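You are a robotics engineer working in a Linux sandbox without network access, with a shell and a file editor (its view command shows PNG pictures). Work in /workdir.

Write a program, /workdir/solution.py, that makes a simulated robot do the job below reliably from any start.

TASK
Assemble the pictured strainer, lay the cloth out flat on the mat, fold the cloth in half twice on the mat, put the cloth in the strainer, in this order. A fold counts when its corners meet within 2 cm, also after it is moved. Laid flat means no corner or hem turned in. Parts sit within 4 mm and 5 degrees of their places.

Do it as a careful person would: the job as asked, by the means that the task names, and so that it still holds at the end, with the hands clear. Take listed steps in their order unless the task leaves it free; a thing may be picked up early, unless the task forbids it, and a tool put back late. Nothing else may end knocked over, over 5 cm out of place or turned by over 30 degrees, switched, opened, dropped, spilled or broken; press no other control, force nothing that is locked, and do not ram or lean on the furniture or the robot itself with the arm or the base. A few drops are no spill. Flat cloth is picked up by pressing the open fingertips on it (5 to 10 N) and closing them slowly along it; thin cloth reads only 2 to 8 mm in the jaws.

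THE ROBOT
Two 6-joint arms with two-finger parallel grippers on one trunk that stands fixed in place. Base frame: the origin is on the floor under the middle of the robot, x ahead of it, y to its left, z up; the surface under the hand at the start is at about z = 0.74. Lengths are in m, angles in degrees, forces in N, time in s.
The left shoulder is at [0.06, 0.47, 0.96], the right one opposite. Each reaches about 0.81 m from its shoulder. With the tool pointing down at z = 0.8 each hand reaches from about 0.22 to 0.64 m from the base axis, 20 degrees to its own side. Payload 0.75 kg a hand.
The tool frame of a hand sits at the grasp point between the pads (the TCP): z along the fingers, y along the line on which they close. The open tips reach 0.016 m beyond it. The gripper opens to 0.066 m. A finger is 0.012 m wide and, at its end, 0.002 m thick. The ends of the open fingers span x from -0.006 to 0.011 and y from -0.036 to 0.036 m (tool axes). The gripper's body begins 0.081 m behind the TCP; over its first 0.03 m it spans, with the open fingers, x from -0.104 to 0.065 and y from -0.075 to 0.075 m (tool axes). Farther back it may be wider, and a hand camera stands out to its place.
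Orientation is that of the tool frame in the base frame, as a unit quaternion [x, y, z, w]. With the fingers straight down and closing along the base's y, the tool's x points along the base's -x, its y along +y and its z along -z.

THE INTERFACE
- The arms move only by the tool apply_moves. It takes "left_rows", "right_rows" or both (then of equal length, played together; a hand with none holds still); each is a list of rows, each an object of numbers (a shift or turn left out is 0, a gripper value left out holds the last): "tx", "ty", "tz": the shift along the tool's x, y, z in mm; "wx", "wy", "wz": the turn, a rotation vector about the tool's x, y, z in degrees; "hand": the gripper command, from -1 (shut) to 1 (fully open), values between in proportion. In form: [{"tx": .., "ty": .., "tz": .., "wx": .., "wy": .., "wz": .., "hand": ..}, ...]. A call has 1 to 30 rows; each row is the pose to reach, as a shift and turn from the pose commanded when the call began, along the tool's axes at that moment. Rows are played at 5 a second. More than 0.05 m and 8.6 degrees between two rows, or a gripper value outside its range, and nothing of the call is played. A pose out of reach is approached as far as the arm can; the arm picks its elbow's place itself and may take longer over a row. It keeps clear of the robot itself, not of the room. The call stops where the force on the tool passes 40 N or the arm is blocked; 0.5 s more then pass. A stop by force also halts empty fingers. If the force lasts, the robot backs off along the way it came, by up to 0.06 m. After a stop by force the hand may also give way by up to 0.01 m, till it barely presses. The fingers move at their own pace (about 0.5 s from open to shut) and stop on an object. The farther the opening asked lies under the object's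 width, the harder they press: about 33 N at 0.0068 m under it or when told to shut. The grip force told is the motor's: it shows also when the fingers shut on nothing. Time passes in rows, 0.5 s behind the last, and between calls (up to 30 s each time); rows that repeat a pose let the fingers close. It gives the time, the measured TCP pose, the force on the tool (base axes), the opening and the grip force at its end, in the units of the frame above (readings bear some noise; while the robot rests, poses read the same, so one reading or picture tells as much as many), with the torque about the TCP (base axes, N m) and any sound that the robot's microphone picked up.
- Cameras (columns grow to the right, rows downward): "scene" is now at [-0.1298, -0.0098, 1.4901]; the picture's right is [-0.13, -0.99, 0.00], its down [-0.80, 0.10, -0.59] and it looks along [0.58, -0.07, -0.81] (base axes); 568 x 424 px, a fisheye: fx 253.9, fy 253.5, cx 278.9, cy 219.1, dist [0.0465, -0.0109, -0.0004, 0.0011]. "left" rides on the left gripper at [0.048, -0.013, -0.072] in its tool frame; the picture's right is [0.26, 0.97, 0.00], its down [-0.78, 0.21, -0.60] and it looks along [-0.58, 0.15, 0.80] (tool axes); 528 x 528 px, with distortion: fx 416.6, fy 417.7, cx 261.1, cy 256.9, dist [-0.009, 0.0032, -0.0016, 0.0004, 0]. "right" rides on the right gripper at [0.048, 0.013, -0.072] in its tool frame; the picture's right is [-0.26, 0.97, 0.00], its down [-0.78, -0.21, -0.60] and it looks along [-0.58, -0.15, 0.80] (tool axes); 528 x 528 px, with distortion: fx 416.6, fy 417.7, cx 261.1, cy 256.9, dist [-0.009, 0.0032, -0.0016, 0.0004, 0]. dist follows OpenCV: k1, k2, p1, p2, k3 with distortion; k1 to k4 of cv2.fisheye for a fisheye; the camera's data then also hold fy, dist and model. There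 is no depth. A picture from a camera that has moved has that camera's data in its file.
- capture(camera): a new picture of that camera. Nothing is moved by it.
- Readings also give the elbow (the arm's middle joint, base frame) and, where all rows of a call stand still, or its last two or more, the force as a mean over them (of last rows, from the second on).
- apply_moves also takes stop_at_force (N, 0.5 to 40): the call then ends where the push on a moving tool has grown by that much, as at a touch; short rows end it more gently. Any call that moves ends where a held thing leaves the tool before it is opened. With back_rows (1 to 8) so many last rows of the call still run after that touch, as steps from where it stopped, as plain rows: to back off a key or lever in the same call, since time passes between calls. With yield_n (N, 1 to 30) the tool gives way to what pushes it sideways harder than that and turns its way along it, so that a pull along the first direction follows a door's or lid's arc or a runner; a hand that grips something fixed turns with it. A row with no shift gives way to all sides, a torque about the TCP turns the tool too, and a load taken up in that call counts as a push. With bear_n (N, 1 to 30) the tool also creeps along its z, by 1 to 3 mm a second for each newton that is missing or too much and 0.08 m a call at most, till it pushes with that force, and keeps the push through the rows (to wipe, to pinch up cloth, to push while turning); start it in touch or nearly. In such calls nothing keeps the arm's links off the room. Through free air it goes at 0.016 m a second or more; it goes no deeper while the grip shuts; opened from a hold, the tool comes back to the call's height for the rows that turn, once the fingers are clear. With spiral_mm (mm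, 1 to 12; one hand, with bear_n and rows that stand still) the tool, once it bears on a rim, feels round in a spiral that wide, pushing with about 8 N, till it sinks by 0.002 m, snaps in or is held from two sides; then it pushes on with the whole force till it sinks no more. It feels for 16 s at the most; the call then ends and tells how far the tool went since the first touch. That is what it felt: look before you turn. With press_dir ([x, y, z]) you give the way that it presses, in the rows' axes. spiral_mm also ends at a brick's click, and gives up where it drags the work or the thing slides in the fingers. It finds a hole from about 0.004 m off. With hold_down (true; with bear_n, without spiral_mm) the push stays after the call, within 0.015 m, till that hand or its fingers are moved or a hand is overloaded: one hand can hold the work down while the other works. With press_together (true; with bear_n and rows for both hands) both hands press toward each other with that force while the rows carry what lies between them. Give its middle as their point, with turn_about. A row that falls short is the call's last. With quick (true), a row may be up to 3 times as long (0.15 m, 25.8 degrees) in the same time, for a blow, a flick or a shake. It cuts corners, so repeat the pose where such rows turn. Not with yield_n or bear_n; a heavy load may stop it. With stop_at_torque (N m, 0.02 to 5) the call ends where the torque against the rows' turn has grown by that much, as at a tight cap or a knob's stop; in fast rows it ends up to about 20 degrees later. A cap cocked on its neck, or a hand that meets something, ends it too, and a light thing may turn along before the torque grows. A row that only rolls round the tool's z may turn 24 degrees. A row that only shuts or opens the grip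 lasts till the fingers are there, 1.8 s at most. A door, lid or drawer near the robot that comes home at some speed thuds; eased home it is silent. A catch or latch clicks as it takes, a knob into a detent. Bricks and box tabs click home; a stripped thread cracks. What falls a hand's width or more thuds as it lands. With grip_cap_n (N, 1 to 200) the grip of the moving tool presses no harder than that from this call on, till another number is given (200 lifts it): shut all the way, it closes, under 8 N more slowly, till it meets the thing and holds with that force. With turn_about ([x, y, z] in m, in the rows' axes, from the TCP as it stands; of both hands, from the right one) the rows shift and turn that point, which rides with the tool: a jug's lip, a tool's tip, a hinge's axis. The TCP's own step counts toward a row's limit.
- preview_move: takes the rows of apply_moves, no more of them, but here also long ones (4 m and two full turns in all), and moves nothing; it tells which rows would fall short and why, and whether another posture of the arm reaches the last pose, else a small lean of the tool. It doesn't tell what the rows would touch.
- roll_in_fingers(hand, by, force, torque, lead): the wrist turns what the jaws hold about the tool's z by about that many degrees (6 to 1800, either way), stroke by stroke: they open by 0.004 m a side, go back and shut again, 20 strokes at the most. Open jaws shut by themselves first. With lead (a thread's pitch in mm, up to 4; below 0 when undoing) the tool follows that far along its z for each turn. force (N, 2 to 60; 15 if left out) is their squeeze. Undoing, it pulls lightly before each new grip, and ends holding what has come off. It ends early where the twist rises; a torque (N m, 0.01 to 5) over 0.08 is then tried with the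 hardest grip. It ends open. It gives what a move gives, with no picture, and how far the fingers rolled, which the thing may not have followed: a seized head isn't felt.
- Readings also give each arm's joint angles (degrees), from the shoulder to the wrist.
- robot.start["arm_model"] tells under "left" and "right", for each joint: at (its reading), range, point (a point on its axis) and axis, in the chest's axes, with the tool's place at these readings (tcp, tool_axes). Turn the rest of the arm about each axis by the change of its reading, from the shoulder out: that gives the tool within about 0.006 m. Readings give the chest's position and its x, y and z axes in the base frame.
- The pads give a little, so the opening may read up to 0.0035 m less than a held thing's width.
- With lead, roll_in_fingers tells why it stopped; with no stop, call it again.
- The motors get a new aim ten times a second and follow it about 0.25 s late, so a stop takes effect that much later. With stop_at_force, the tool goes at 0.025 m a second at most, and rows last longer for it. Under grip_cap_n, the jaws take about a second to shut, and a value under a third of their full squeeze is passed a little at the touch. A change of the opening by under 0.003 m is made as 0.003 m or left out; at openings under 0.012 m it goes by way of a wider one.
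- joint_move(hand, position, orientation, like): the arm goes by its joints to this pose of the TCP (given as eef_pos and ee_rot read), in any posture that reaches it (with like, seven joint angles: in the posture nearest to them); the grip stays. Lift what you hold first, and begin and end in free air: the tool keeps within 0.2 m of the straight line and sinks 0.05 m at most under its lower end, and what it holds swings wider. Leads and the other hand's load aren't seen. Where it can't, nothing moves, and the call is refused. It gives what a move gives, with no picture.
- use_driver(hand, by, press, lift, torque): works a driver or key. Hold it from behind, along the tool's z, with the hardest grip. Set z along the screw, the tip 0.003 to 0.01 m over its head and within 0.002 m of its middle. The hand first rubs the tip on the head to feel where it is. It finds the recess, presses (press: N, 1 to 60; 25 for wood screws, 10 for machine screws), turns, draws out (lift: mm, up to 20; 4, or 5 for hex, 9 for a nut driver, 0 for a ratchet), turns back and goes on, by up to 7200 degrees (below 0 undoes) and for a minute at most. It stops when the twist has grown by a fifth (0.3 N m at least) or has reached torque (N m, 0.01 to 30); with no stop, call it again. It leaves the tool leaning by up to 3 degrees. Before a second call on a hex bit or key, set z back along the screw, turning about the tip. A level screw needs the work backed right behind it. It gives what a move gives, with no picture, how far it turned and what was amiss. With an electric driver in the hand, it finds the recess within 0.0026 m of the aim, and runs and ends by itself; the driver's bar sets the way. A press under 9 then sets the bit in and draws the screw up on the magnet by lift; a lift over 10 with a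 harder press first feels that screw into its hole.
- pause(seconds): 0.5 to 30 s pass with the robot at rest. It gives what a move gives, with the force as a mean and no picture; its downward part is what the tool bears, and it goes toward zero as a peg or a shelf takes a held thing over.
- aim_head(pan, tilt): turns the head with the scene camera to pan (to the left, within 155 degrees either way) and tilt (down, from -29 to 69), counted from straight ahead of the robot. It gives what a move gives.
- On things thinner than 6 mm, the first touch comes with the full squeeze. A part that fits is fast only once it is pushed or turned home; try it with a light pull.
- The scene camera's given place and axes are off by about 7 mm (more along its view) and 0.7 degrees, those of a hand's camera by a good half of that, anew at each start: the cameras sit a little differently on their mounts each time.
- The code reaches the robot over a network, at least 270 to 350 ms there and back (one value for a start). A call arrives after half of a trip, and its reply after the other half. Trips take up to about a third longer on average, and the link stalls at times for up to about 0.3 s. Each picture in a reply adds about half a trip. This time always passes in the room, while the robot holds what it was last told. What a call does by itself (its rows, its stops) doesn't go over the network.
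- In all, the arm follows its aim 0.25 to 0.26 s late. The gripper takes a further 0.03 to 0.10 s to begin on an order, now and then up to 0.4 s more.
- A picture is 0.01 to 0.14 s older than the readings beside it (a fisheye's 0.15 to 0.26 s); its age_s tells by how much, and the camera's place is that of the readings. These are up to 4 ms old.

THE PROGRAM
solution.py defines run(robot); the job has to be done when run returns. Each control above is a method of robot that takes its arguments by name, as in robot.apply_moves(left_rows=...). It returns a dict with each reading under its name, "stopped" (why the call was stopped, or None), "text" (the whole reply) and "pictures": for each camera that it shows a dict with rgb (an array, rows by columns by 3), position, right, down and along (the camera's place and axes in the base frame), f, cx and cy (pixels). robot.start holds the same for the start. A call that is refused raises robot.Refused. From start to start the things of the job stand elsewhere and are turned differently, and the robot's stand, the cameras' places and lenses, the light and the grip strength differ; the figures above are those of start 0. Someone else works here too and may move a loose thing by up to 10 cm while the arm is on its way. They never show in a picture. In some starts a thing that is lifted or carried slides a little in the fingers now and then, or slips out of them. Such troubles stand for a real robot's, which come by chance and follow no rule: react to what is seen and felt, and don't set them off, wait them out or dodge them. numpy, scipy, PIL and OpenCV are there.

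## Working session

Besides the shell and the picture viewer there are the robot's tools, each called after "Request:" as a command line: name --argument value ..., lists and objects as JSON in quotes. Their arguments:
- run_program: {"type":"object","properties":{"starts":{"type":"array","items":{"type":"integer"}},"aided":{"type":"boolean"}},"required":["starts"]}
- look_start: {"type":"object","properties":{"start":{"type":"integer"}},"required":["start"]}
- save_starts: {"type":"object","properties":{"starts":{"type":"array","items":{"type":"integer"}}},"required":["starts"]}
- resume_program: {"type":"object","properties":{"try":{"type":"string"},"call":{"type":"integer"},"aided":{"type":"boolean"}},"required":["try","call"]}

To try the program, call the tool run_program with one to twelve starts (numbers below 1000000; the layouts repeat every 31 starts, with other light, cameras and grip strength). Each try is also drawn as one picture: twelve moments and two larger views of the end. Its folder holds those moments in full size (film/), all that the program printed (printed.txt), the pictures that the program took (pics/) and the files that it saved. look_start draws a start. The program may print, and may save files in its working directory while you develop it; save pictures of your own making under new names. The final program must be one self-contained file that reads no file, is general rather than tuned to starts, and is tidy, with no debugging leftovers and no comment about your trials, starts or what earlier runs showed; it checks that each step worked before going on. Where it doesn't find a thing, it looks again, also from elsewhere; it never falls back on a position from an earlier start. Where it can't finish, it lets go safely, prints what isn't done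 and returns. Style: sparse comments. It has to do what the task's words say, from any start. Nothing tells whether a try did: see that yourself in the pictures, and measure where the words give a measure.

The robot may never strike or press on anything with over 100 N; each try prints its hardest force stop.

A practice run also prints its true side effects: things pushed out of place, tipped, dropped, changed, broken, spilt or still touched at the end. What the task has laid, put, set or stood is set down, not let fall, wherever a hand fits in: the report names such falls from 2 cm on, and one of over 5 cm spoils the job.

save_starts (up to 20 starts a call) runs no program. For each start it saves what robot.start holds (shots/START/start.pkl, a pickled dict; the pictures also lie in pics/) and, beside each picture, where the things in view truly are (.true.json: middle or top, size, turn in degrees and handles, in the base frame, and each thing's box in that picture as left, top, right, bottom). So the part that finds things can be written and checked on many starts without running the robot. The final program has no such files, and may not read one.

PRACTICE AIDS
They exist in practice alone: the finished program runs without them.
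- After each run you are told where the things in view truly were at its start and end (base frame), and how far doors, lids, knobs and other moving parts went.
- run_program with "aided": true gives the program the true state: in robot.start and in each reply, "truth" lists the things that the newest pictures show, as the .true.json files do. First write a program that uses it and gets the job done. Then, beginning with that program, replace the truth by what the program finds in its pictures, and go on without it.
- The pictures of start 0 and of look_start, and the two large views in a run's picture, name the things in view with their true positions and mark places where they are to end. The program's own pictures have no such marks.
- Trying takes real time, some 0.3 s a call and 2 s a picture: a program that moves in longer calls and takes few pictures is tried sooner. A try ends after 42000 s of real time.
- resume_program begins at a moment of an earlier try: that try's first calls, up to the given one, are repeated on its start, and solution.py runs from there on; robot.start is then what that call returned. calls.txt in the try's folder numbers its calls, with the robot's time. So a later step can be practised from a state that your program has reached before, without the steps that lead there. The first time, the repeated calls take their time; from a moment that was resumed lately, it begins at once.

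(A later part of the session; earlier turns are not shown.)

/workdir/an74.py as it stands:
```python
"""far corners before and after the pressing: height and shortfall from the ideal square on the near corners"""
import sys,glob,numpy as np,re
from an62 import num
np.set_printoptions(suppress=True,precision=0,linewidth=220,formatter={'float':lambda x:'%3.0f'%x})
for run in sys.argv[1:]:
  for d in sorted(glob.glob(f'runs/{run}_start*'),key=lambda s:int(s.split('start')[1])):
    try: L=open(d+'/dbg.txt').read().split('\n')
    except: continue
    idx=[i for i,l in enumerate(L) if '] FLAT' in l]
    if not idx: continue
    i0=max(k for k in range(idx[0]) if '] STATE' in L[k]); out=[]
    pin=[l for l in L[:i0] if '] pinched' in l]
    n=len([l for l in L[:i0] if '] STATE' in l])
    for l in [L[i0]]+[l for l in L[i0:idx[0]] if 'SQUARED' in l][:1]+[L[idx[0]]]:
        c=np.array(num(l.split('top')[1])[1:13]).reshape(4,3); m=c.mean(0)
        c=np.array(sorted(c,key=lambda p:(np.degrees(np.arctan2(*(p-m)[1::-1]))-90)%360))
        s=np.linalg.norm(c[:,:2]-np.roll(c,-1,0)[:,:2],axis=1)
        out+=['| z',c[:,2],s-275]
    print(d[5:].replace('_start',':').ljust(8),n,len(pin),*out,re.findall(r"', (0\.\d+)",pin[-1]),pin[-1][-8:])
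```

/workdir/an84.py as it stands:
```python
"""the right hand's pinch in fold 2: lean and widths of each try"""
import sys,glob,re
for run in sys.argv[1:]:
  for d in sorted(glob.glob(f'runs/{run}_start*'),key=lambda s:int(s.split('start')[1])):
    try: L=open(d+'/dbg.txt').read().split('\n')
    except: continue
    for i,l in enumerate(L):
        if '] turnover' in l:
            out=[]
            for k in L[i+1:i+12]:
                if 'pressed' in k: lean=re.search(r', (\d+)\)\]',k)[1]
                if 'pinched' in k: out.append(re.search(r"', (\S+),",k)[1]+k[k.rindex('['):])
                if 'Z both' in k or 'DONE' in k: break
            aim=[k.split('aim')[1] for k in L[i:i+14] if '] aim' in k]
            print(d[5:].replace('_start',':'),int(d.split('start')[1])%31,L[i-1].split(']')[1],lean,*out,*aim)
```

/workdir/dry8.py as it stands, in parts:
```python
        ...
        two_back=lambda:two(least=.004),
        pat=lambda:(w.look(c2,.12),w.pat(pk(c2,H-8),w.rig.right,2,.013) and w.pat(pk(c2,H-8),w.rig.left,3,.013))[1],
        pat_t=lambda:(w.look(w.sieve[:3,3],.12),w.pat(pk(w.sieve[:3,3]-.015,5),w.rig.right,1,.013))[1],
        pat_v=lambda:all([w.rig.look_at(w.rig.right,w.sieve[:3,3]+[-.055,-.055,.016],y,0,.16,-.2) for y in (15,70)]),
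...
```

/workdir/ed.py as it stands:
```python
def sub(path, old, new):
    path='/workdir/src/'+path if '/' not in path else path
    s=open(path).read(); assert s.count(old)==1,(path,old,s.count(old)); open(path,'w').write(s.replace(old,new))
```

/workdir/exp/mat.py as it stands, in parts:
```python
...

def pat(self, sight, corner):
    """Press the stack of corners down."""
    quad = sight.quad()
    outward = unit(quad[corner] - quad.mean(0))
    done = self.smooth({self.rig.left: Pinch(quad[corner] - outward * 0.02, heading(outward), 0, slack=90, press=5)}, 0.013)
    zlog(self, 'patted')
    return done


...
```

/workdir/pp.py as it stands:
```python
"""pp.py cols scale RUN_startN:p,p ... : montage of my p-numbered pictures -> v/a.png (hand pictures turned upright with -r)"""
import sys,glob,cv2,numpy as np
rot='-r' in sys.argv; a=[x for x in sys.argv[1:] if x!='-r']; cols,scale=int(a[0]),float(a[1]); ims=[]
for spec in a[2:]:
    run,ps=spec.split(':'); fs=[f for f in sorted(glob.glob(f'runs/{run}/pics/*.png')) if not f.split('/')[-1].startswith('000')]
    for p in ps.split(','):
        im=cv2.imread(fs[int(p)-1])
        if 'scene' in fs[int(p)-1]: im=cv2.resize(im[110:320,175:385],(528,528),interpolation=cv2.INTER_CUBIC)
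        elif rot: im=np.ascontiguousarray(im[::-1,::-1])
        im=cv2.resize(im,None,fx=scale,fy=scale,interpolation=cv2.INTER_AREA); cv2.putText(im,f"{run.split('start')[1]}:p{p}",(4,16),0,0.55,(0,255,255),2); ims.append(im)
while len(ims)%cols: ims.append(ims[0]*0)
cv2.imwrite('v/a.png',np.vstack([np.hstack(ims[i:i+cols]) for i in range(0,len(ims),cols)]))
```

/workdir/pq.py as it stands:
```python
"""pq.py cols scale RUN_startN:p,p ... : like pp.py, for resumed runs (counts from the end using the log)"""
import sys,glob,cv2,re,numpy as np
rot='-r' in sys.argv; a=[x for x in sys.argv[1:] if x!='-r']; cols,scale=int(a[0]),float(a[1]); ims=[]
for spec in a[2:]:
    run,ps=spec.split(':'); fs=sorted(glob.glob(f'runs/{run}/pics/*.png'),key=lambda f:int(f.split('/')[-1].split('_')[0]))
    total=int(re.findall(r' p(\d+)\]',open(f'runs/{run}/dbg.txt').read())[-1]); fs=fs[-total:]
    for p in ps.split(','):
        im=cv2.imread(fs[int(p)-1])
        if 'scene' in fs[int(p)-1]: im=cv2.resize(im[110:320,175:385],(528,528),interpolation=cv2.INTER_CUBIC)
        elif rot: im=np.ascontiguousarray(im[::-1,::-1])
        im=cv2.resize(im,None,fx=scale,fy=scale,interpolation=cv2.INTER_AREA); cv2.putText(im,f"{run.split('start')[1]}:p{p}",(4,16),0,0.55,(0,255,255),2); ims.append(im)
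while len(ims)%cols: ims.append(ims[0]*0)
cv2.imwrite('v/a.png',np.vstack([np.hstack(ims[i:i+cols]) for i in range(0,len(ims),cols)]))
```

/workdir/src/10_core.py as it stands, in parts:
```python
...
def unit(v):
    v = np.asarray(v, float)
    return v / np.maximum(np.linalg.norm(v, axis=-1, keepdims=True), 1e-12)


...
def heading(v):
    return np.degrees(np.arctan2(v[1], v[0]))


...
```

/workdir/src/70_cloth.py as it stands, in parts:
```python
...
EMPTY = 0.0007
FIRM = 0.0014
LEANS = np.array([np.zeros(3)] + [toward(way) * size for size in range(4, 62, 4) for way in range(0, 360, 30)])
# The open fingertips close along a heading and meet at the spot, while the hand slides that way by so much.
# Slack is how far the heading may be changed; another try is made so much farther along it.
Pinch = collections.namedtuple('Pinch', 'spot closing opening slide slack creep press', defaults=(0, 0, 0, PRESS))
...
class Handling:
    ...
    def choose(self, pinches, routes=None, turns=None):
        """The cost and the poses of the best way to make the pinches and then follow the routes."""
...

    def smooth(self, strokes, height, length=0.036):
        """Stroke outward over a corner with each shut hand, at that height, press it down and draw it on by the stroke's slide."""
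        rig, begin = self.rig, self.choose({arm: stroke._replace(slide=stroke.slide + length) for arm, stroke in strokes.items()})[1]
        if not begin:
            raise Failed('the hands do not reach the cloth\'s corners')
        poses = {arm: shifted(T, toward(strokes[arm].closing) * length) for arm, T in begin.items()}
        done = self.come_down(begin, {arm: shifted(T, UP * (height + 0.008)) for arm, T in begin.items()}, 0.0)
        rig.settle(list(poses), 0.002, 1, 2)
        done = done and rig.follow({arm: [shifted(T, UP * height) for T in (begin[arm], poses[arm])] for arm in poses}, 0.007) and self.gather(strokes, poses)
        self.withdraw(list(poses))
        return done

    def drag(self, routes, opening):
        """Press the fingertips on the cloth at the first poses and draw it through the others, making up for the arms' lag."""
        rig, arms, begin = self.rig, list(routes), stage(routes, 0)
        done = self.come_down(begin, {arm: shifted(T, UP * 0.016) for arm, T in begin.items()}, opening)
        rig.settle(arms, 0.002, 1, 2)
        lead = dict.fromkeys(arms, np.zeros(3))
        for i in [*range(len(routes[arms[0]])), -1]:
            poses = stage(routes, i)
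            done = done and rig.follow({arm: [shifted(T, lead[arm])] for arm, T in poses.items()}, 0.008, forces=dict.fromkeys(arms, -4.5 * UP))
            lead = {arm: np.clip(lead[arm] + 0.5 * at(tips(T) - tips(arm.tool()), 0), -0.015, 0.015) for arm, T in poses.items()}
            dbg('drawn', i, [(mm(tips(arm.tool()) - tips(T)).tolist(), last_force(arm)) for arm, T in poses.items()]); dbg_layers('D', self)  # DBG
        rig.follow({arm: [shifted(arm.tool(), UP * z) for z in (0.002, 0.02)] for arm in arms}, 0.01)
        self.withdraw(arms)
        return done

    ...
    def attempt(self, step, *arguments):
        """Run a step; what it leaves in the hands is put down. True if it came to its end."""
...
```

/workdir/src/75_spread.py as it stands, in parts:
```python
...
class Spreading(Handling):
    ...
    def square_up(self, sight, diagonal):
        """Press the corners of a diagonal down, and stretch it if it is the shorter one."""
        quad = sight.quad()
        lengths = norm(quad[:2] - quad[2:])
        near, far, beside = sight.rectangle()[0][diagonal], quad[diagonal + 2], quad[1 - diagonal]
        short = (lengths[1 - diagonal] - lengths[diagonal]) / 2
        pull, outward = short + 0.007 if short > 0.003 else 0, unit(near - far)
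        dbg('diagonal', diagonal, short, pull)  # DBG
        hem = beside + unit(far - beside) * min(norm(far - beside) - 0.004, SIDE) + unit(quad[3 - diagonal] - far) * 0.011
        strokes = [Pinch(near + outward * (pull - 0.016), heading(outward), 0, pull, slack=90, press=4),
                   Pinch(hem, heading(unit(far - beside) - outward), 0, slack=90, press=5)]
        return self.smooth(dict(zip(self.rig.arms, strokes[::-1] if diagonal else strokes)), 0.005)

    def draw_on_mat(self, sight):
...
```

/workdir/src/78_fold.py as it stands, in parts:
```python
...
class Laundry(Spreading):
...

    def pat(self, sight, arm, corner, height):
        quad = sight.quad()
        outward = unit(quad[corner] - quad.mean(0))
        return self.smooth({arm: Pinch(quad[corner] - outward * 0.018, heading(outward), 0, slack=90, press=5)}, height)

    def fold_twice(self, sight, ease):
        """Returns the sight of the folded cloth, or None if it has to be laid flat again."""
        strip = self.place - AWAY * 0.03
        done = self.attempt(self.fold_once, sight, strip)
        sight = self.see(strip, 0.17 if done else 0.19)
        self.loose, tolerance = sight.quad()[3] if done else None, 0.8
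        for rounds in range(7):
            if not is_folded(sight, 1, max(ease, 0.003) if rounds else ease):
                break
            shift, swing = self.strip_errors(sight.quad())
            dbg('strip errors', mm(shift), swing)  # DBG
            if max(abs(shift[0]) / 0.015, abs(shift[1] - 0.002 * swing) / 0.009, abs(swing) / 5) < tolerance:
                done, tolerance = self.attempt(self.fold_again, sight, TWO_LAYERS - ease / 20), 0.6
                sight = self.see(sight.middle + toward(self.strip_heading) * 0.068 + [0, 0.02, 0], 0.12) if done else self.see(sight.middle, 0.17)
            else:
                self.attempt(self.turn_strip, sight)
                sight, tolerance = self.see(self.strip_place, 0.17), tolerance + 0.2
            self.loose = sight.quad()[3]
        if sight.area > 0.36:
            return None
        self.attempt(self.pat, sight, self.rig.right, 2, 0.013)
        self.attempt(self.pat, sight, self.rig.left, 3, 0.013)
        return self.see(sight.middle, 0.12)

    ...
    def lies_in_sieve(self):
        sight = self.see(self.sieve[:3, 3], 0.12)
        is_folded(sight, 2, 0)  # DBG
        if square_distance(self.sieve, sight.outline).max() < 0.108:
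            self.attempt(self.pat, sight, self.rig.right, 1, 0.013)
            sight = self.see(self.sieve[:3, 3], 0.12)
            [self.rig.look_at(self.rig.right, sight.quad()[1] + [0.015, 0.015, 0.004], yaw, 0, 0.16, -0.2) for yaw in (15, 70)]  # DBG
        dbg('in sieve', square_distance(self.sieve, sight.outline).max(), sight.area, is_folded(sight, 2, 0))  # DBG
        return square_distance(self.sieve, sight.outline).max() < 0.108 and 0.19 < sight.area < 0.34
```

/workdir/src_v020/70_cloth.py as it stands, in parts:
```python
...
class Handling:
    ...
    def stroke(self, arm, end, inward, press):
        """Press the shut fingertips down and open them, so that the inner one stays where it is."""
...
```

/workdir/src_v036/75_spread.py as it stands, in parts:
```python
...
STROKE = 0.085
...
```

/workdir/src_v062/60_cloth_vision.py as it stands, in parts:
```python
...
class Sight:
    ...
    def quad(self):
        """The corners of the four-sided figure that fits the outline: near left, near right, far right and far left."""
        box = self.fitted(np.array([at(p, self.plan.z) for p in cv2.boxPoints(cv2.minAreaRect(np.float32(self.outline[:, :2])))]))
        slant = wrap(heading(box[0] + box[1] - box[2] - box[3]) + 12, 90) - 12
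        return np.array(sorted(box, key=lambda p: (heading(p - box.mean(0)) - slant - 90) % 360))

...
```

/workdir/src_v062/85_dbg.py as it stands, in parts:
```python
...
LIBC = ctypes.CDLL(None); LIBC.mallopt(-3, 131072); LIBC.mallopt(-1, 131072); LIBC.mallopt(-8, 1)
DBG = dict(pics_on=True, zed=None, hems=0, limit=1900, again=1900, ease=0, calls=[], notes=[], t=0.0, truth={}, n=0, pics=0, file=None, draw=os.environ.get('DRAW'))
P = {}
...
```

```bash
cd /workdir && python3 - <<'EOF'
from ed import sub
sub('70_cloth.py','''    def drag(self, routes, opening):''','''    def smooth_singly(self, stroke, height):
        arm = min(self.rig.arms, key=lambda arm: self.choose({arm: stroke._replace(slide=STROKE)})[0])
        return self.smooth({arm: stroke}, height)

    def drag(self, routes, opening):''')
sub('70_cloth.py','height, length=0.036):','height):')
sub('70_cloth.py','stroke.slide + length)','stroke.slide + STROKE)')
sub('70_cloth.py','.closing) * length)','.closing) * STROKE)')
sub('70_cloth.py','FIRM = 0.0014\n','FIRM = 0.0014\nSTROKE = 0.036\n')
sub('78_fold.py','def pat(self, sight, arm, corner, height):','def pat(self, sight, corner):')
sub('78_fold.py','return self.smooth({arm: Pinch(quad[corner] - outward * 0.018, heading(outward), 0, slack=90, press=5)}, height)','return self.smooth_singly(Pinch(quad[corner] - outward * 0.018, heading(outward), 0, slack=90, press=5), 0.013)')
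sub('78_fold.py','''        self.attempt(self.pat, sight, self.rig.right, 2, 0.013)
        self.attempt(self.pat, sight, self.rig.left, 3, 0.013)
''','''        for corner in (2, 3):
            self.attempt(self.pat, sight, corner)
''')
sub('78_fold.py','self.attempt(self.pat, sight, self.rig.right, 1, 0.013)','self.attempt(self.pat, sight, 1)')
sub('75_spread.py','''        strokes = [Pinch(near + outward * (pull - 0.016), heading(outward), 0, pull, slack=90, press=4),
                   Pinch(hem, heading(unit(far - beside) - outward), 0, slack=90, press=5)]
        return self.smooth(dict(zip(self.rig.arms, strokes[::-1] if diagonal else strokes)), 0.005)
''','''        pulling = Pinch(near + outward * (pull - 0.016), heading(outward), 0, pull, slack=90, press=4)
        holding = Pinch(hem, heading(unit(far - beside) - outward), 0, slack=90, press=5)
        puller, holder = self.rig.arms[::1 - 2 * diagonal]
        with contextlib.suppress(Failed):
            return self.smooth({puller: pulling, holder: holding}, 0.005)
        self.smooth_singly(holding, 0.005)
        return self.smooth({puller: pulling, holder: holding._replace(spot=hem - unit(far - beside) * 0.03)}, 0.005)
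''')
sub('/workdir/dry8.py','w.pat(pk(c2,H-8),w.rig.right,2,.013) and w.pat(pk(c2,H-8),w.rig.left,3,.013)','w.pat(pk(c2,H-8),2) and w.pat(pk(c2,H-8),3)')
sub('/workdir/dry8.py',',w.rig.right,1,.013)',',1)')
EOF
sh dd.sh sq0 sq1 pat; python3 dry8.py -0.05 0.1 stow; grep -h "leans" /tmp/dbg.txt | tail -3
```

```text
-0.05 sq0 True rows 57 cpu 3.7 {'jump': 0.17, 'gap': 0.015}
-0.05 sq1 True rows 58 cpu 3.3 {'jump': 0.128, 'gap': 0.02}
-0.05 pat True rows 127 cpu 3.0 {'jump': 0.207, 'gap': 0.012}
-0.05 pat_t True rows 65 cpu 4.7 {'jump': 0.135, 'gap': 0.325}
-0.05 pat_v True rows 16 cpu 0.1 {'jump': 0.126, 'gap': 0.808}
0.0 sq0 True rows 63 cpu 3.5 {'jump': 0.176, 'gap': 0.03}
0.0 sq1 True rows 61 cpu 3.4 {'jump': 0.173, 'gap': 0.01}
0.0 pat True rows 129 cpu 3.3 {'jump': 0.15, 'gap': 0.019}
0.0 pat_t True rows 66 cpu 4.6 {'jump': 0.128, 'gap': 0.278}
0.0 pat_v True rows 16 cpu 0.1 {'jump': 0.127, 'gap': 0.758}
0.05 sq0 True rows 59 cpu 3.3 {'jump': 0.164, 'gap': 0.02}
0.05 sq1 True rows 59 cpu 3.8 {'jump': 0.167, 'gap': 0.017}
0.05 pat True rows 108 cpu 4.2 {'jump': 0.156, 'gap': 0.113}
0.05 pat_t True rows 64 cpu 4.6 {'jump': 0.117, 'gap': 0.253}
0.05 pat_v True rows 16 cpu 0.1 {'jump': 0.126, 'gap': 0.708}
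0.1 sq0 True rows 117 cpu 6.4 {'jump': 0.258, 'gap': 0.019}
0.1 sq1 True rows 57 cpu 3.8 {'jump': 0.14, 'gap': 0.014}
0.1 pat True rows 112 cpu 5.5 {'jump': 0.149, 'gap': 0.092}
0.1 pat_t True rows 63 cpu 4.6 {'jump': 0.123, 'gap': 0.233}
0.1 pat_v True rows 16 cpu 0.1 {'jump': 0.126, 'gap': 0.658}
-0.05 stow True rows 228 cpu 1.1 {'jump': 0.227, 'gap': 0.009}
-0.05 stow_l True rows 226 cpu 1.1 {'jump': 0.23, 'gap': 0.013}
-0.05 stow_r True rows 227 cpu 1.1 {'jump': 0.202, 'gap': 0.016}
-0.05 stow_f True rows 228 cpu 1.1 {'jump': 0.23, 'gap': 0.015}
-0.05 stow_n True rows 226 cpu 1.1 {'jump': 0.203, 'gap': 0.016}
0.1 stow True rows 228 cpu 0.9 {'jump': 0.186, 'gap': 0.023}
0.1 stow_l True rows 220 cpu 1.0 {'jump': 0.186, 'gap': 0.023}
0.1 stow_r True rows 220 cpu 1.0 {'jump': 0.187, 'gap': 0.023}
0.1 stow_f True rows 221 cpu 1.0 {'jump': 0.186, 'gap': 0.023}
0.1 stow_n True rows 221 cpu 1.0 {'jump': 0.189, 'gap': 0.023}
[0 0s p0] leans [50, 44, 40, 35, 25, 19, 54, 50, 50, 45, 45, 45, 45, 45, 45, 45, 45, 31, 35, 29, 40, 45] 82 0.0233
[0 0s p0] leans [50, 45, 40, 35, 25, 19, 54, 50, 50, 45, 45, 45, 45, 45, 45, 45, 45, 31, 35, 29, 40, 45] 82 0.0233
[0 0s p0] leans [50, 44, 40, 35, 25, 19, 54, 50, 50, 45, 45, 45, 45, 45, 45, 45, 45, 31, 35, 29, 40, 45] 82 0.0233
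```

```bash
cd /workdir && for s in 161 162 165 167 168 170; do echo $s $(grep "Z clamped" runs/062_start$s/dbg.txt | tail -2 | head -1 | cut -c1-20) $(grep "in sieve" runs/062_start$s/dbg.txt | tail -1 | cut -c1-20); done
```

```text
161 [600 1172s p93] Z cl [646 1269s p101] in
162 [870 1787s p124] Z c [916 1885s p132] in
165 [894 1852s p142] Z c
167 [436 797s p78] Z cla [482 895s p86] in si
168 [840 1681s p116] Z c [895 1794s p128] in
170 [710 1337s p110] Z c [757 1437s p118] in
```

```bash
cd /workdir && python3 pq.py 4 0.75 062_start161:93,100,101 062_start167:78,85,86 062_start162:124,131,132 062_start168:116,127,128
```

```text
(no output)
```

View /workdir/v/a.png

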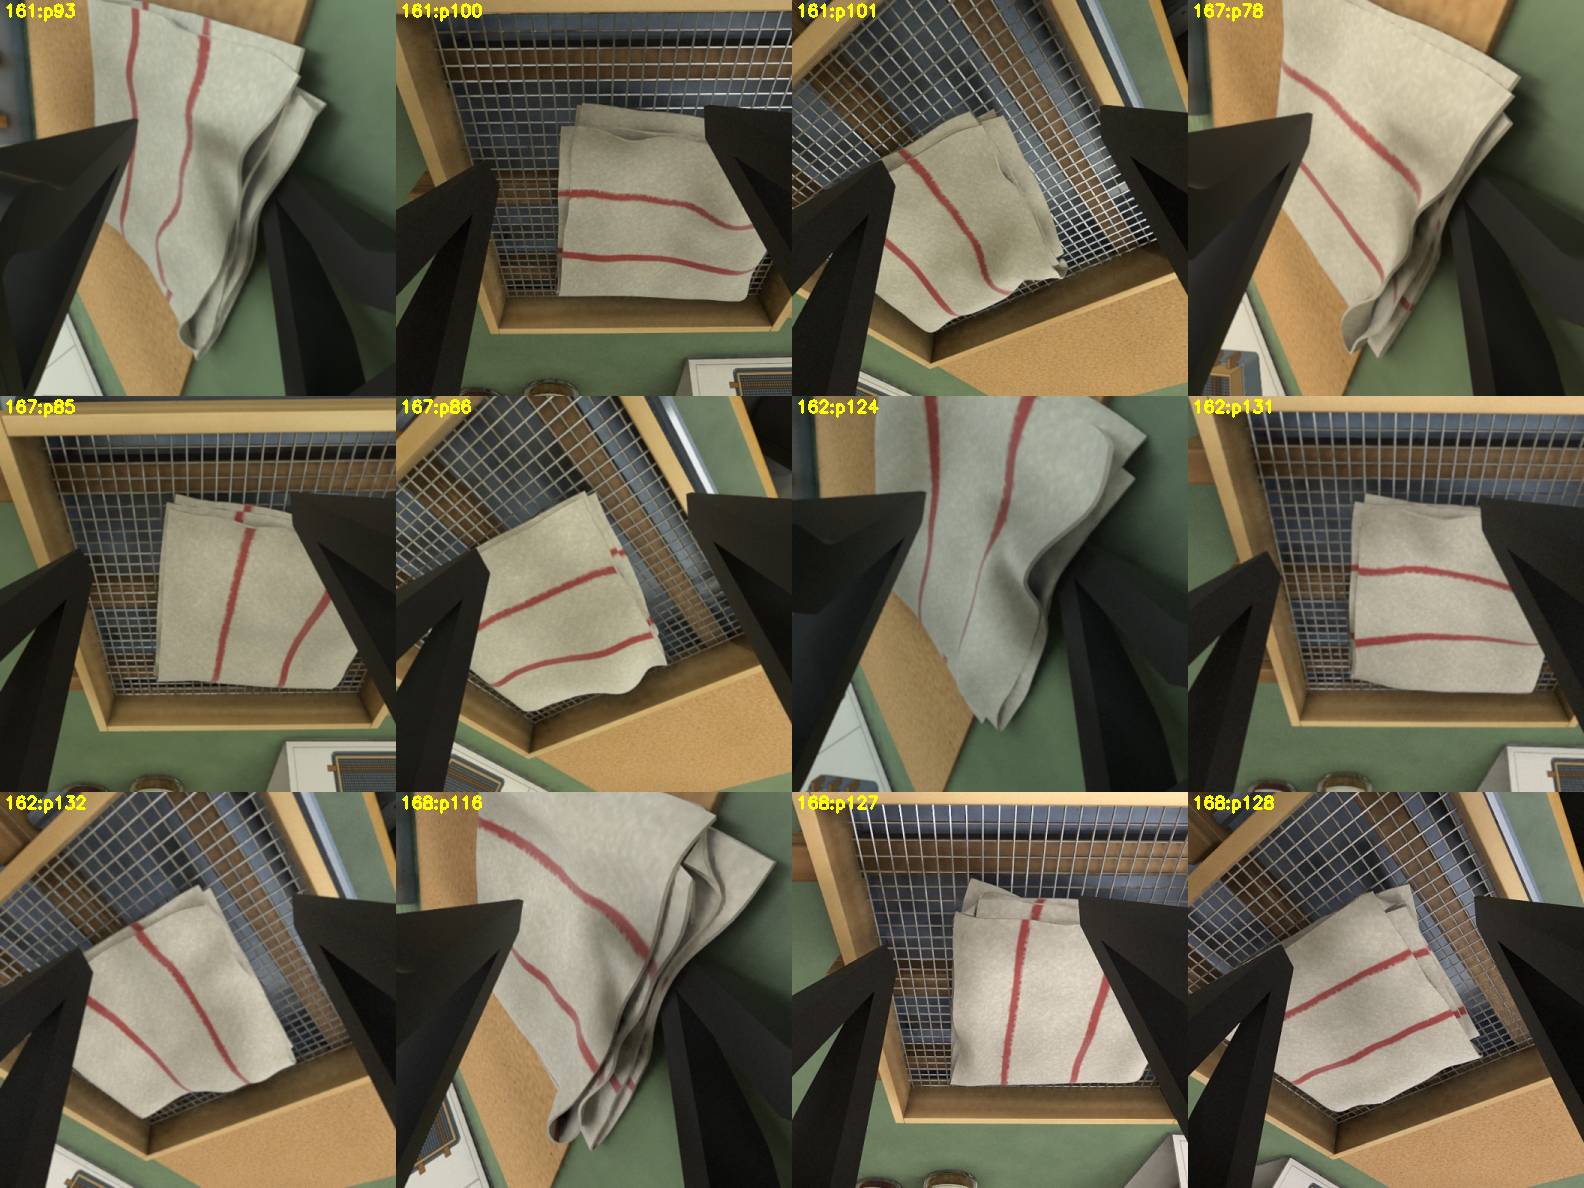

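```bash
cd /workdir && sed -i 's/limit=1900, again=1900/limit=1500, again=900/' src/85_dbg.py && sed -i 's/for yaw in (15, 70)\]  # DBG/for yaw in (15,)]  # DBG/' src/78_fold.py && python3 build.py src/90_main.py && cp -r src src_v065 && rm -f STOP
```

```text
(no output)
```

Request:
run_program --starts '[169,186,188,189,190,191,195,218]' --aided true

```text
start 169: the program ran to its end; ended at 1456 s after 722 calls; force stops 0; side effects: none; picture: runs/065_start169/film.png
truly, at the start (base frame, m): bearer rail middle [0.566, -0.297, 0.757], turned -89.0 degrees; bearer rail middle [0.612, -0.285, 0.757], turned -88.0 degrees; bearer rail middle [0.657, -0.26, 0.757], turned -87.0 degrees; strainer middle [0.379, 0.383, 0.758], turned 1.0 degrees; cloth middle [0.571, 0.336, 0.757], its own corners [[0.643, 0.421, 0.741], [0.642, 0.331, 0.744], [0.532, 0.228, 0.742], [0.58, 0.382, 0.762]], 27% lying open; mat top [0.453, 0.05, 0.744], turned 90.0 degrees; strain sieve top [0.379, 0.383, 0.751], turned 1.0 degrees
truly, at the end (base frame, m): bearer rail middle [0.323, -0.274, 0.791], turned -90.0 degrees; bearer rail middle [0.398, -0.275, 0.791], turned -90.0 degrees; bearer rail middle [0.473, -0.275, 0.791], turned -90.0 degrees; strainer middle [0.397, -0.273, 0.809], turned -90.0 degrees; cloth middle [0.395, -0.267, 0.808], its own corners [[0.335, -0.338, 0.803], [0.32, -0.31, 0.814], [0.322, -0.324, 0.813], [0.326, -0.33, 0.806]], 26% lying open; mat top [0.453, 0.05, 0.744], turned 90.0 degrees; strain sieve top [0.397, -0.273, 0.802], turned -90.0 degrees; stoneware dish middle [0.398, -0.275, 0.765], turned -90.0 degrees

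start 186: the program ran to its end; ended at 672 s after 315 calls; force stops 0; side effects: none; picture: runs/065_start186/film.png
truly, at the start (base frame, m): bearer rail middle [0.568, -0.399, 0.757], turned -91.0 degrees; bearer rail middle [0.756, -0.447, 0.757], turned -93.0 degrees; bearer rail middle [0.659, -0.173, 0.757], turned -86.0 degrees; strainer middle [0.387, 0.274, 0.758], turned -86.0 degrees; cloth middle [0.605, 0.208, 0.757], its own corners [[0.647, 0.301, 0.741], [0.632, 0.202, 0.741], [0.604, 0.084, 0.748], [0.618, 0.283, 0.747]], 27% lying open; mat top [0.453, -0.05, 0.744], turned 90.0 degrees; strain sieve top [0.387, 0.274, 0.751], turned -86.0 degrees
truly, at the end (base frame, m): bearer rail middle [0.323, -0.374, 0.791], turned -90.0 degrees; bearer rail middle [0.364, -0.029, 0.761], turned -91.0 degrees; bearer rail middle [0.398, -0.375, 0.791], turned -90.0 degrees; strainer middle [0.387, 0.274, 0.758], turned -86.0 degrees; cloth middle [0.605, 0.208, 0.757], its own corners [[0.647, 0.301, 0.741], [0.632, 0.202, 0.741], [0.604, 0.084, 0.748], [0.618, 0.283, 0.747]], 27% lying open; mat top [0.453, -0.05, 0.744], turned 90.0 degrees; strain sieve top [0.387, 0.274, 0.751], turned -86.0 degrees; stoneware dish middle [0.398, -0.375, 0.765], turned -90.0 degrees
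Stopped because a rail could not be set into its notches. Not done: assemble the strainer, lay the cloth flat, fold the cloth twice, put the cloth in the strainer.

start 188: the program ran to its end; ended at 1075 s after 521 calls; force stops 0; side effects: none; picture: runs/065_start188/film.png
truly, at the start (base frame, m): bearer rail middle [0.565, -0.299, 0.757], turned -91.0 degrees; bearer rail middle [0.603, -0.27, 0.757], turned -90.0 degrees; bearer rail middle [0.685, -0.237, 0.757], turned -92.0 degrees; strainer middle [0.386, 0.444, 0.758], turned -179.0 degrees; cloth middle [0.571, 0.336, 0.757], its own corners [[0.643, 0.421, 0.741], [0.642, 0.331, 0.744], [0.532, 0.228, 0.742], [0.58, 0.382, 0.762]], 27% lying open; mat top [0.453, 0.05, 0.744], turned 90.0 degrees; strain sieve top [0.386, 0.444, 0.751], turned -179.0 degrees; stoneware dish middle [0.398, -0.275, 0.765], turned -90.0 degrees
truly, at the end (base frame, m): bearer rail middle [0.324, -0.274, 0.791], turned -90.0 degrees; bearer rail middle [0.398, -0.275, 0.791], turned -90.0 degrees; bearer rail middle [0.472, -0.276, 0.791], turned -90.0 degrees; strainer middle [0.399, -0.275, 0.809], turned 90.0 degrees; cloth middle [0.392, -0.279, 0.809], its own corners [[0.32, -0.322, 0.809], [0.323, -0.333, 0.81], [0.315, -0.333, 0.809], [0.319, -0.335, 0.803]], 26% lying open; mat top [0.453, 0.05, 0.744], turned 90.0 degrees; strain sieve top [0.399, -0.275, 0.802], turned -90.0 degrees; stoneware dish middle [0.398, -0.275, 0.765], turned -90.0 degrees

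start 189: the program ran to its end; ended at 925 s after 526 calls; force stops 0; side effects: none; picture: runs/065_start189/film.png
truly, at the start (base frame, m): bearer rail middle [0.552, -0.363, 0.757], turned -89.0 degrees; bearer rail middle [0.601, -0.381, 0.757], turned -90.0 degrees; bearer rail middle [0.692, -0.368, 0.757], turned -91.0 degrees; strainer middle [0.378, 0.307, 0.758], turned 7.0 degrees; cloth middle [0.599, 0.244, 0.757], its own corners [[0.668, 0.329, 0.741], [0.64, 0.242, 0.741], [0.576, 0.154, 0.741], [0.602, 0.232, 0.781]], 29% lying open; mat top [0.453, -0.05, 0.744], turned 90.0 degrees; strain sieve top [0.378, 0.307, 0.751], turned 7.0 degrees
truly, at the end (base frame, m): bearer rail middle [0.323, -0.375, 0.791], turned -90.0 degrees; bearer rail middle [0.398, -0.375, 0.791], turned -90.0 degrees; bearer rail middle [0.473, -0.376, 0.791], turned -90.0 degrees; strainer middle [0.398, -0.375, 0.809], turned -90.0 degrees; cloth middle [0.417, -0.038, 0.747], its own corners [[0.477, 0.105, 0.745], [0.49, -0.159, 0.757], [0.463, -0.183, 0.758], [0.481, 0.093, 0.754]], 52% lying open; mat top [0.453, -0.05, 0.744], turned 90.0 degrees; strain sieve top [0.398, -0.375, 0.802], turned -90.0 degrees; stoneware dish middle [0.398, -0.375, 0.765], turned -90.0 degrees

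start 190: the program ran to its end; ended at 1234 s after 658 calls; force stops 0; side effects: none; picture: runs/065_start190/film.png
truly, at the start (base frame, m): bearer rail middle [0.548, -0.298, 0.757], turned -89.0 degrees; bearer rail middle [0.6, -0.284, 0.757], turned -87.0 degrees; bearer rail middle [0.706, -0.346, 0.757], turned -76.0 degrees; strainer middle [0.381, 0.453, 0.758], turned 7.0 degrees; cloth middle [0.604, 0.359, 0.758], its own corners [[0.682, 0.434, 0.741], [0.678, 0.333, 0.741], [0.567, 0.299, 0.741], [0.618, 0.408, 0.765]], 28% lying open; mat top [0.453, 0.05, 0.744], turned 90.0 degrees; strain sieve top [0.381, 0.453, 0.751], turned 7.0 degrees; stoneware dish middle [0.398, -0.275, 0.765], turned -90.0 degrees; leaflet middle [0.728, 0.027, 0.873], turned -90.0 degrees
truly, at the end (base frame, m): bearer rail middle [0.322, -0.274, 0.791], turned -90.0 degrees; bearer rail middle [0.397, -0.274, 0.791], turned -90.0 degrees; bearer rail middle [0.472, -0.275, 0.791], turned -90.0 degrees; strainer middle [0.398, -0.275, 0.809], turned -90.0 degrees; cloth middle [0.397, -0.273, 0.806], its own corners [[0.325, -0.329, 0.808], [0.321, -0.333, 0.805], [0.324, -0.333, 0.803], [0.328, -0.32, 0.811]], 27% lying open; mat top [0.453, 0.05, 0.744], turned 90.0 degrees; strain sieve top [0.398, -0.275, 0.802], turned -90.0 degrees; stoneware dish middle [0.398, -0.275, 0.765], turned -90.0 degrees

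start 191: the program ran to its end; ended at 1139 s after 578 calls; force stops 0; side effects: none; picture: runs/065_start191/film.png
truly, at the start (base frame, m): bearer rail middle [0.554, -0.361, 0.757], turned -89.0 degrees; bearer rail middle [0.635, -0.387, 0.757], turned -93.0 degrees; bearer rail middle [0.71, -0.41, 0.757], turned 96.0 degrees; strainer middle [0.372, 0.295, 0.758], turned -94.0 degrees; cloth middle [0.617, 0.239, 0.763], its own corners [[0.661, 0.328, 0.741], [0.643, 0.229, 0.741], [0.601, 0.123, 0.746], [0.646, 0.312, 0.765]], 22% lying open; mat top [0.453, -0.05, 0.744], turned 90.0 degrees; strain sieve top [0.372, 0.295, 0.751], turned -94.0 degrees; stoneware dish middle [0.398, -0.375, 0.765], turned -90.0 degrees
truly, at the end (base frame, m): bearer rail middle [0.323, -0.374, 0.791], turned -90.0 degrees; bearer rail middle [0.398, -0.375, 0.791], turned -90.0 degrees; bearer rail middle [0.473, -0.375, 0.791], turned 90.0 degrees; strainer middle [0.399, -0.373, 0.809], turned -90.0 degrees; cloth middle [0.396, -0.369, 0.806], its own corners [[0.328, -0.421, 0.812], [0.332, -0.435, 0.815], [0.327, -0.435, 0.808], [0.331, -0.437, 0.803]], 26% lying open; mat top [0.453, -0.05, 0.744], turned 90.0 degrees; strain sieve top [0.399, -0.373, 0.802], turned -90.0 degrees; stoneware dish middle [0.398, -0.375, 0.765], turned -90.0 degrees

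start 195: the program ran to its end; ended at 1502 s after 741 calls; force stops 0; side effects: none; picture: runs/065_start195/film.png
truly, at the start (base frame, m): bearer rail middle [0.545, -0.376, 0.757], turned -92.0 degrees; bearer rail middle [0.601, -0.354, 0.757], turned -83.0 degrees; bearer rail middle [0.679, -0.311, 0.757], turned 91.0 degrees; strainer middle [0.392, 0.32, 0.758], turned -93.0 degrees; cloth middle [0.601, 0.298, 0.757], its own corners [[0.647, 0.389, 0.741], [0.63, 0.29, 0.741], [0.591, 0.186, 0.766], [0.613, 0.357, 0.742]], 27% lying open; mat top [0.453, 0.0, 0.744], turned 90.0 degrees; strain sieve top [0.392, 0.32, 0.751], turned -93.0 degrees
truly, at the end (base frame, m): bearer rail middle [0.322, -0.325, 0.791], turned -90.0 degrees; bearer rail middle [0.397, -0.325, 0.791], turned -90.0 degrees; bearer rail middle [0.472, -0.325, 0.791], turned 90.0 degrees; strainer middle [0.397, -0.326, 0.809], turned -90.0 degrees; cloth middle [0.502, 0.073, 0.75], its own corners [[0.588, 0.104, 0.753], [0.591, 0.104, 0.745], [0.593, 0.101, 0.753], [0.56, 0.105, 0.752]], 26% lying open; mat top [0.453, 0.0, 0.744], turned 90.0 degrees; strain sieve top [0.397, -0.326, 0.802], turned -90.0 degrees; stoneware dish middle [0.398, -0.325, 0.765], turned -90.0 degrees; leaflet middle [0.816, -0.103, 0.873], turned -87.0 degrees

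start 218: the program ran to its end; ended at 988 s after 515 calls; force stops 0; side effects: none; picture: runs/065_start218/film.png
truly, at the start (base frame, m): bearer rail middle [0.558, -0.251, 0.757], turned -96.0 degrees; bearer rail middle [0.716, -0.315, 0.757], turned -87.0 degrees; bearer rail middle [0.633, -0.249, 0.757], turned -81.0 degrees; strainer middle [0.381, 0.395, 0.758], turned -84.0 degrees; cloth middle [0.584, 0.402, 0.755], its own corners [[0.677, 0.469, 0.742], [0.644, 0.372, 0.741], [0.53, 0.337, 0.741], [0.572, 0.469, 0.774]], 31% lying open; mat top [0.453, 0.1, 0.744], turned 90.0 degrees; strain sieve top [0.381, 0.395, 0.751], turned -84.0 degrees; stoneware dish middle [0.398, -0.225, 0.765], turned -90.0 degrees
truly, at the end (base frame, m): bearer rail middle [0.323, -0.224, 0.791], turned -90.0 degrees; bearer rail middle [0.473, -0.223, 0.791], turned -90.0 degrees; bearer rail middle [0.398, -0.224, 0.791], turned -90.0 degrees; strainer middle [0.397, -0.224, 0.809], turned -90.0 degrees; cloth middle [0.39, -0.226, 0.808], its own corners [[0.311, -0.275, 0.808], [0.313, -0.273, 0.81], [0.312, -0.273, 0.804], [0.311, -0.271, 0.805]], 25% lying open; mat top [0.453, 0.1, 0.744], turned 90.0 degrees; strain sieve top [0.397, -0.224, 0.802], turned -90.0 degrees; stoneware dish middle [0.398, -0.225, 0.765], turned -90.0 degrees
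```

```bash
cd /workdir; python3 an79.py 065; python3 an74.py 065; python3 an84.py 065; grep -c . runs/065_start*/dbg.txt; grep "AGAIN\|FINISHED\|ASSEMBLED\|OVERTIME\|TROUBLE\|STOPPED" runs/065_start*/dbg.txt | cut -c1-200
```

```text
065:169 f [ -2   6] h [ -1   4] | al [  0  -0  -5   4] out [ -1   1   1 -12] z [  1   2   9  12] 17 | al [-11  -2   2   4] out [ 11   3  -3 -17] z12 33
065:188 f [  4  -1] h [  7   6] | al [ -2   2  -5   4] out [  1  -1   1 -14] z [  1   7   9  12] 19 | al [  0   4  -3  -0] out [  2   0  -0 -11] z 8 14
065:189 no fold 2
065:190 f [ -3   5] h [ -5 -13] | al [  3   3  -3  -4] out [ -3   3   3  -7] z [  1   5   7  11] 13 | al [  0   4  -0  -3] out [  2   2  -2 -11] z 9 15
065:191 f [  2  -0] h [  4   5] | al [ -1   1  -3   4] out [ -1   1   2 -10] z [  1   4  11  10] 13 | al [ -2   2  -3   2] out [  2   0  -0 -14] z13 18
065:195 f [  4  -4] h [ 27 -11] | al [  1   4 -28  -1] out [  2  -1  -8   1] z [  1   9   8   9] 33
065:218 f [ -3   1] h [ -2  -0] | al [  2  -1  -7   1] out [ -4  -2   7   2] z [  1   2   4   5] 14 | al [ -1   1   1  -1] out [  0  -2   2   0] z 8 6
065:169  6 18 | z [ 16   6  29  10] [ -8 -27 -28 -12] | z [ 16   5   6   1] [ -6  -3  -3  -7] | z [  9   5   1   1] [ -1   1  -2   0] ['0.0024', '0.002'] [32, 32]
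065:188  3 8 | z [  5   2  13  13] [ -1 -12 -15 -10] | z [  4   2  10   6] [  0  -5  -9  -3] | z [  4   2  10   6] [  0  -5  -9  -3] ['0.0016', '0.0021'] [32, 32]
065:189  3 9 | z [  6   1  16  14] [-13 -14  -2 -11] | z [  5   1   9   9] [-13  -6   3  -3] | z [  5   1   9   9] [-13  -6   3  -3] ['0.002', '0.0022'] [32, 32]
065:190  4 13 | z [  1   7   7  14] [ -5  -8  -5 -15] | z [  1   6   3  11] [ -3  -1   1  -6] | z [  1   6   3  11] [ -3  -1   1  -6] ['0.0022', '0.002'] [32, 32]
065:191  3 10 | z [  4   3  16   8] [ -5 -15  -9  -5] | z [  1   3  11   3] [ -1  -1  -1   1] | z [  1   3  11   3] [ -1  -1  -1   1] ['0.0023', '0.0023'] [32, 32]
065:195  6 23 | z [  4  12  20   1] [ -2 -11 -26 -15] | z [  4   7  10   1] [  1   0 -21 -14] | z [  4   7  10   1] [  1   0 -21 -14] ['0.0022', '0.0015'] [32, 32]
065:218  3 7 | z [  2   3  15  15] [ -1  -3 -13 -17] | z [  1   3   3  10] [  0   1  -1  -3] | z [  1   3   3  10] [  0   1  -1  -3] ['0.0023', '0.0016'] [32, 32]
065:169 14  hem 0.027 width 0.1145 19 0.0028[34]  [-5.  -1.5  3. ]
065:188 2  hem 0.027 width 0.1068 24 0.0016[34]  [0.  5.5 7.5]
065:190 4  hem 0.029 width 0.1124 19 0.0031[34]  [-1. -7.  6.]
065:191 5  hem 0.03 width 0.114 8 0.0055[34]  [-3.5 -2.5  2. ]
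065:195 9  hem 0.0315 width 0.1179 4 0.0067[34]  [ 0.  -3.5  5. ]
065:218 1  hem 0.0275 width 0.1165 40 0.0035[34]  [-2.5 -6.5  3.5]
runs/065_start169/dbg.txt:390
runs/065_start186/dbg.txt:198
runs/065_start188/dbg.txt:307
runs/065_start189/dbg.txt:271
runs/065_start190/dbg.txt:361
runs/065_start191/dbg.txt:323
runs/065_start195/dbg.txt:384
runs/065_start218/dbg.txt:300
runs/065_start169/dbg.txt:[188 326s p45] ASSEMBLED
runs/065_start169/dbg.txt:[721 1453s p105] FINISHED
runs/065_start186/dbg.txt:[131 222s p33] STOPPED stopped in row 3 (right hand): the held thing left the tool; the commanded pose is now the measured one
runs/065_start186/dbg.txt:[187 328s p38] STOPPED stopped in row 1 (right hand): the held thing left the tool; the commanded pose is now the measured one
runs/065_start188/dbg.txt:[186 328s p46] ASSEMBLED
runs/065_start188/dbg.txt:[520 1071s p83] FINISHED
runs/065_start189/dbg.txt:[327 510s p67] ASSEMBLED
runs/065_start189/dbg.txt:[526 924s p87] AGAIN 0
runs/065_start189/dbg.txt:[526 924s p87] OVERTIME
runs/065_start190/dbg.txt:[85 156s p27] STOPPED stopped in row 1 (right hand): the held thing left the tool; the commanded pose is now the measured one
runs/065_start190/dbg.txt:[249 409s p58] ASSEMBLED
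runs/065_start190/dbg.txt:[657 1231s p104] FINISHED
runs/065_start191/dbg.txt:[186 316s p45] ASSEMBLED
runs/065_start191/dbg.txt:[577 1136s p87] FINISHED
runs/065_start195/dbg.txt:[187 331s p45] ASSEMBLED
runs/065_start195/dbg.txt:[741 1501s p102] OVERTIME
runs/065_start218/dbg.txt:[185 303s p45] ASSEMBLED
runs/065_start218/dbg.txt:[514 984s p87] FINISHED
```

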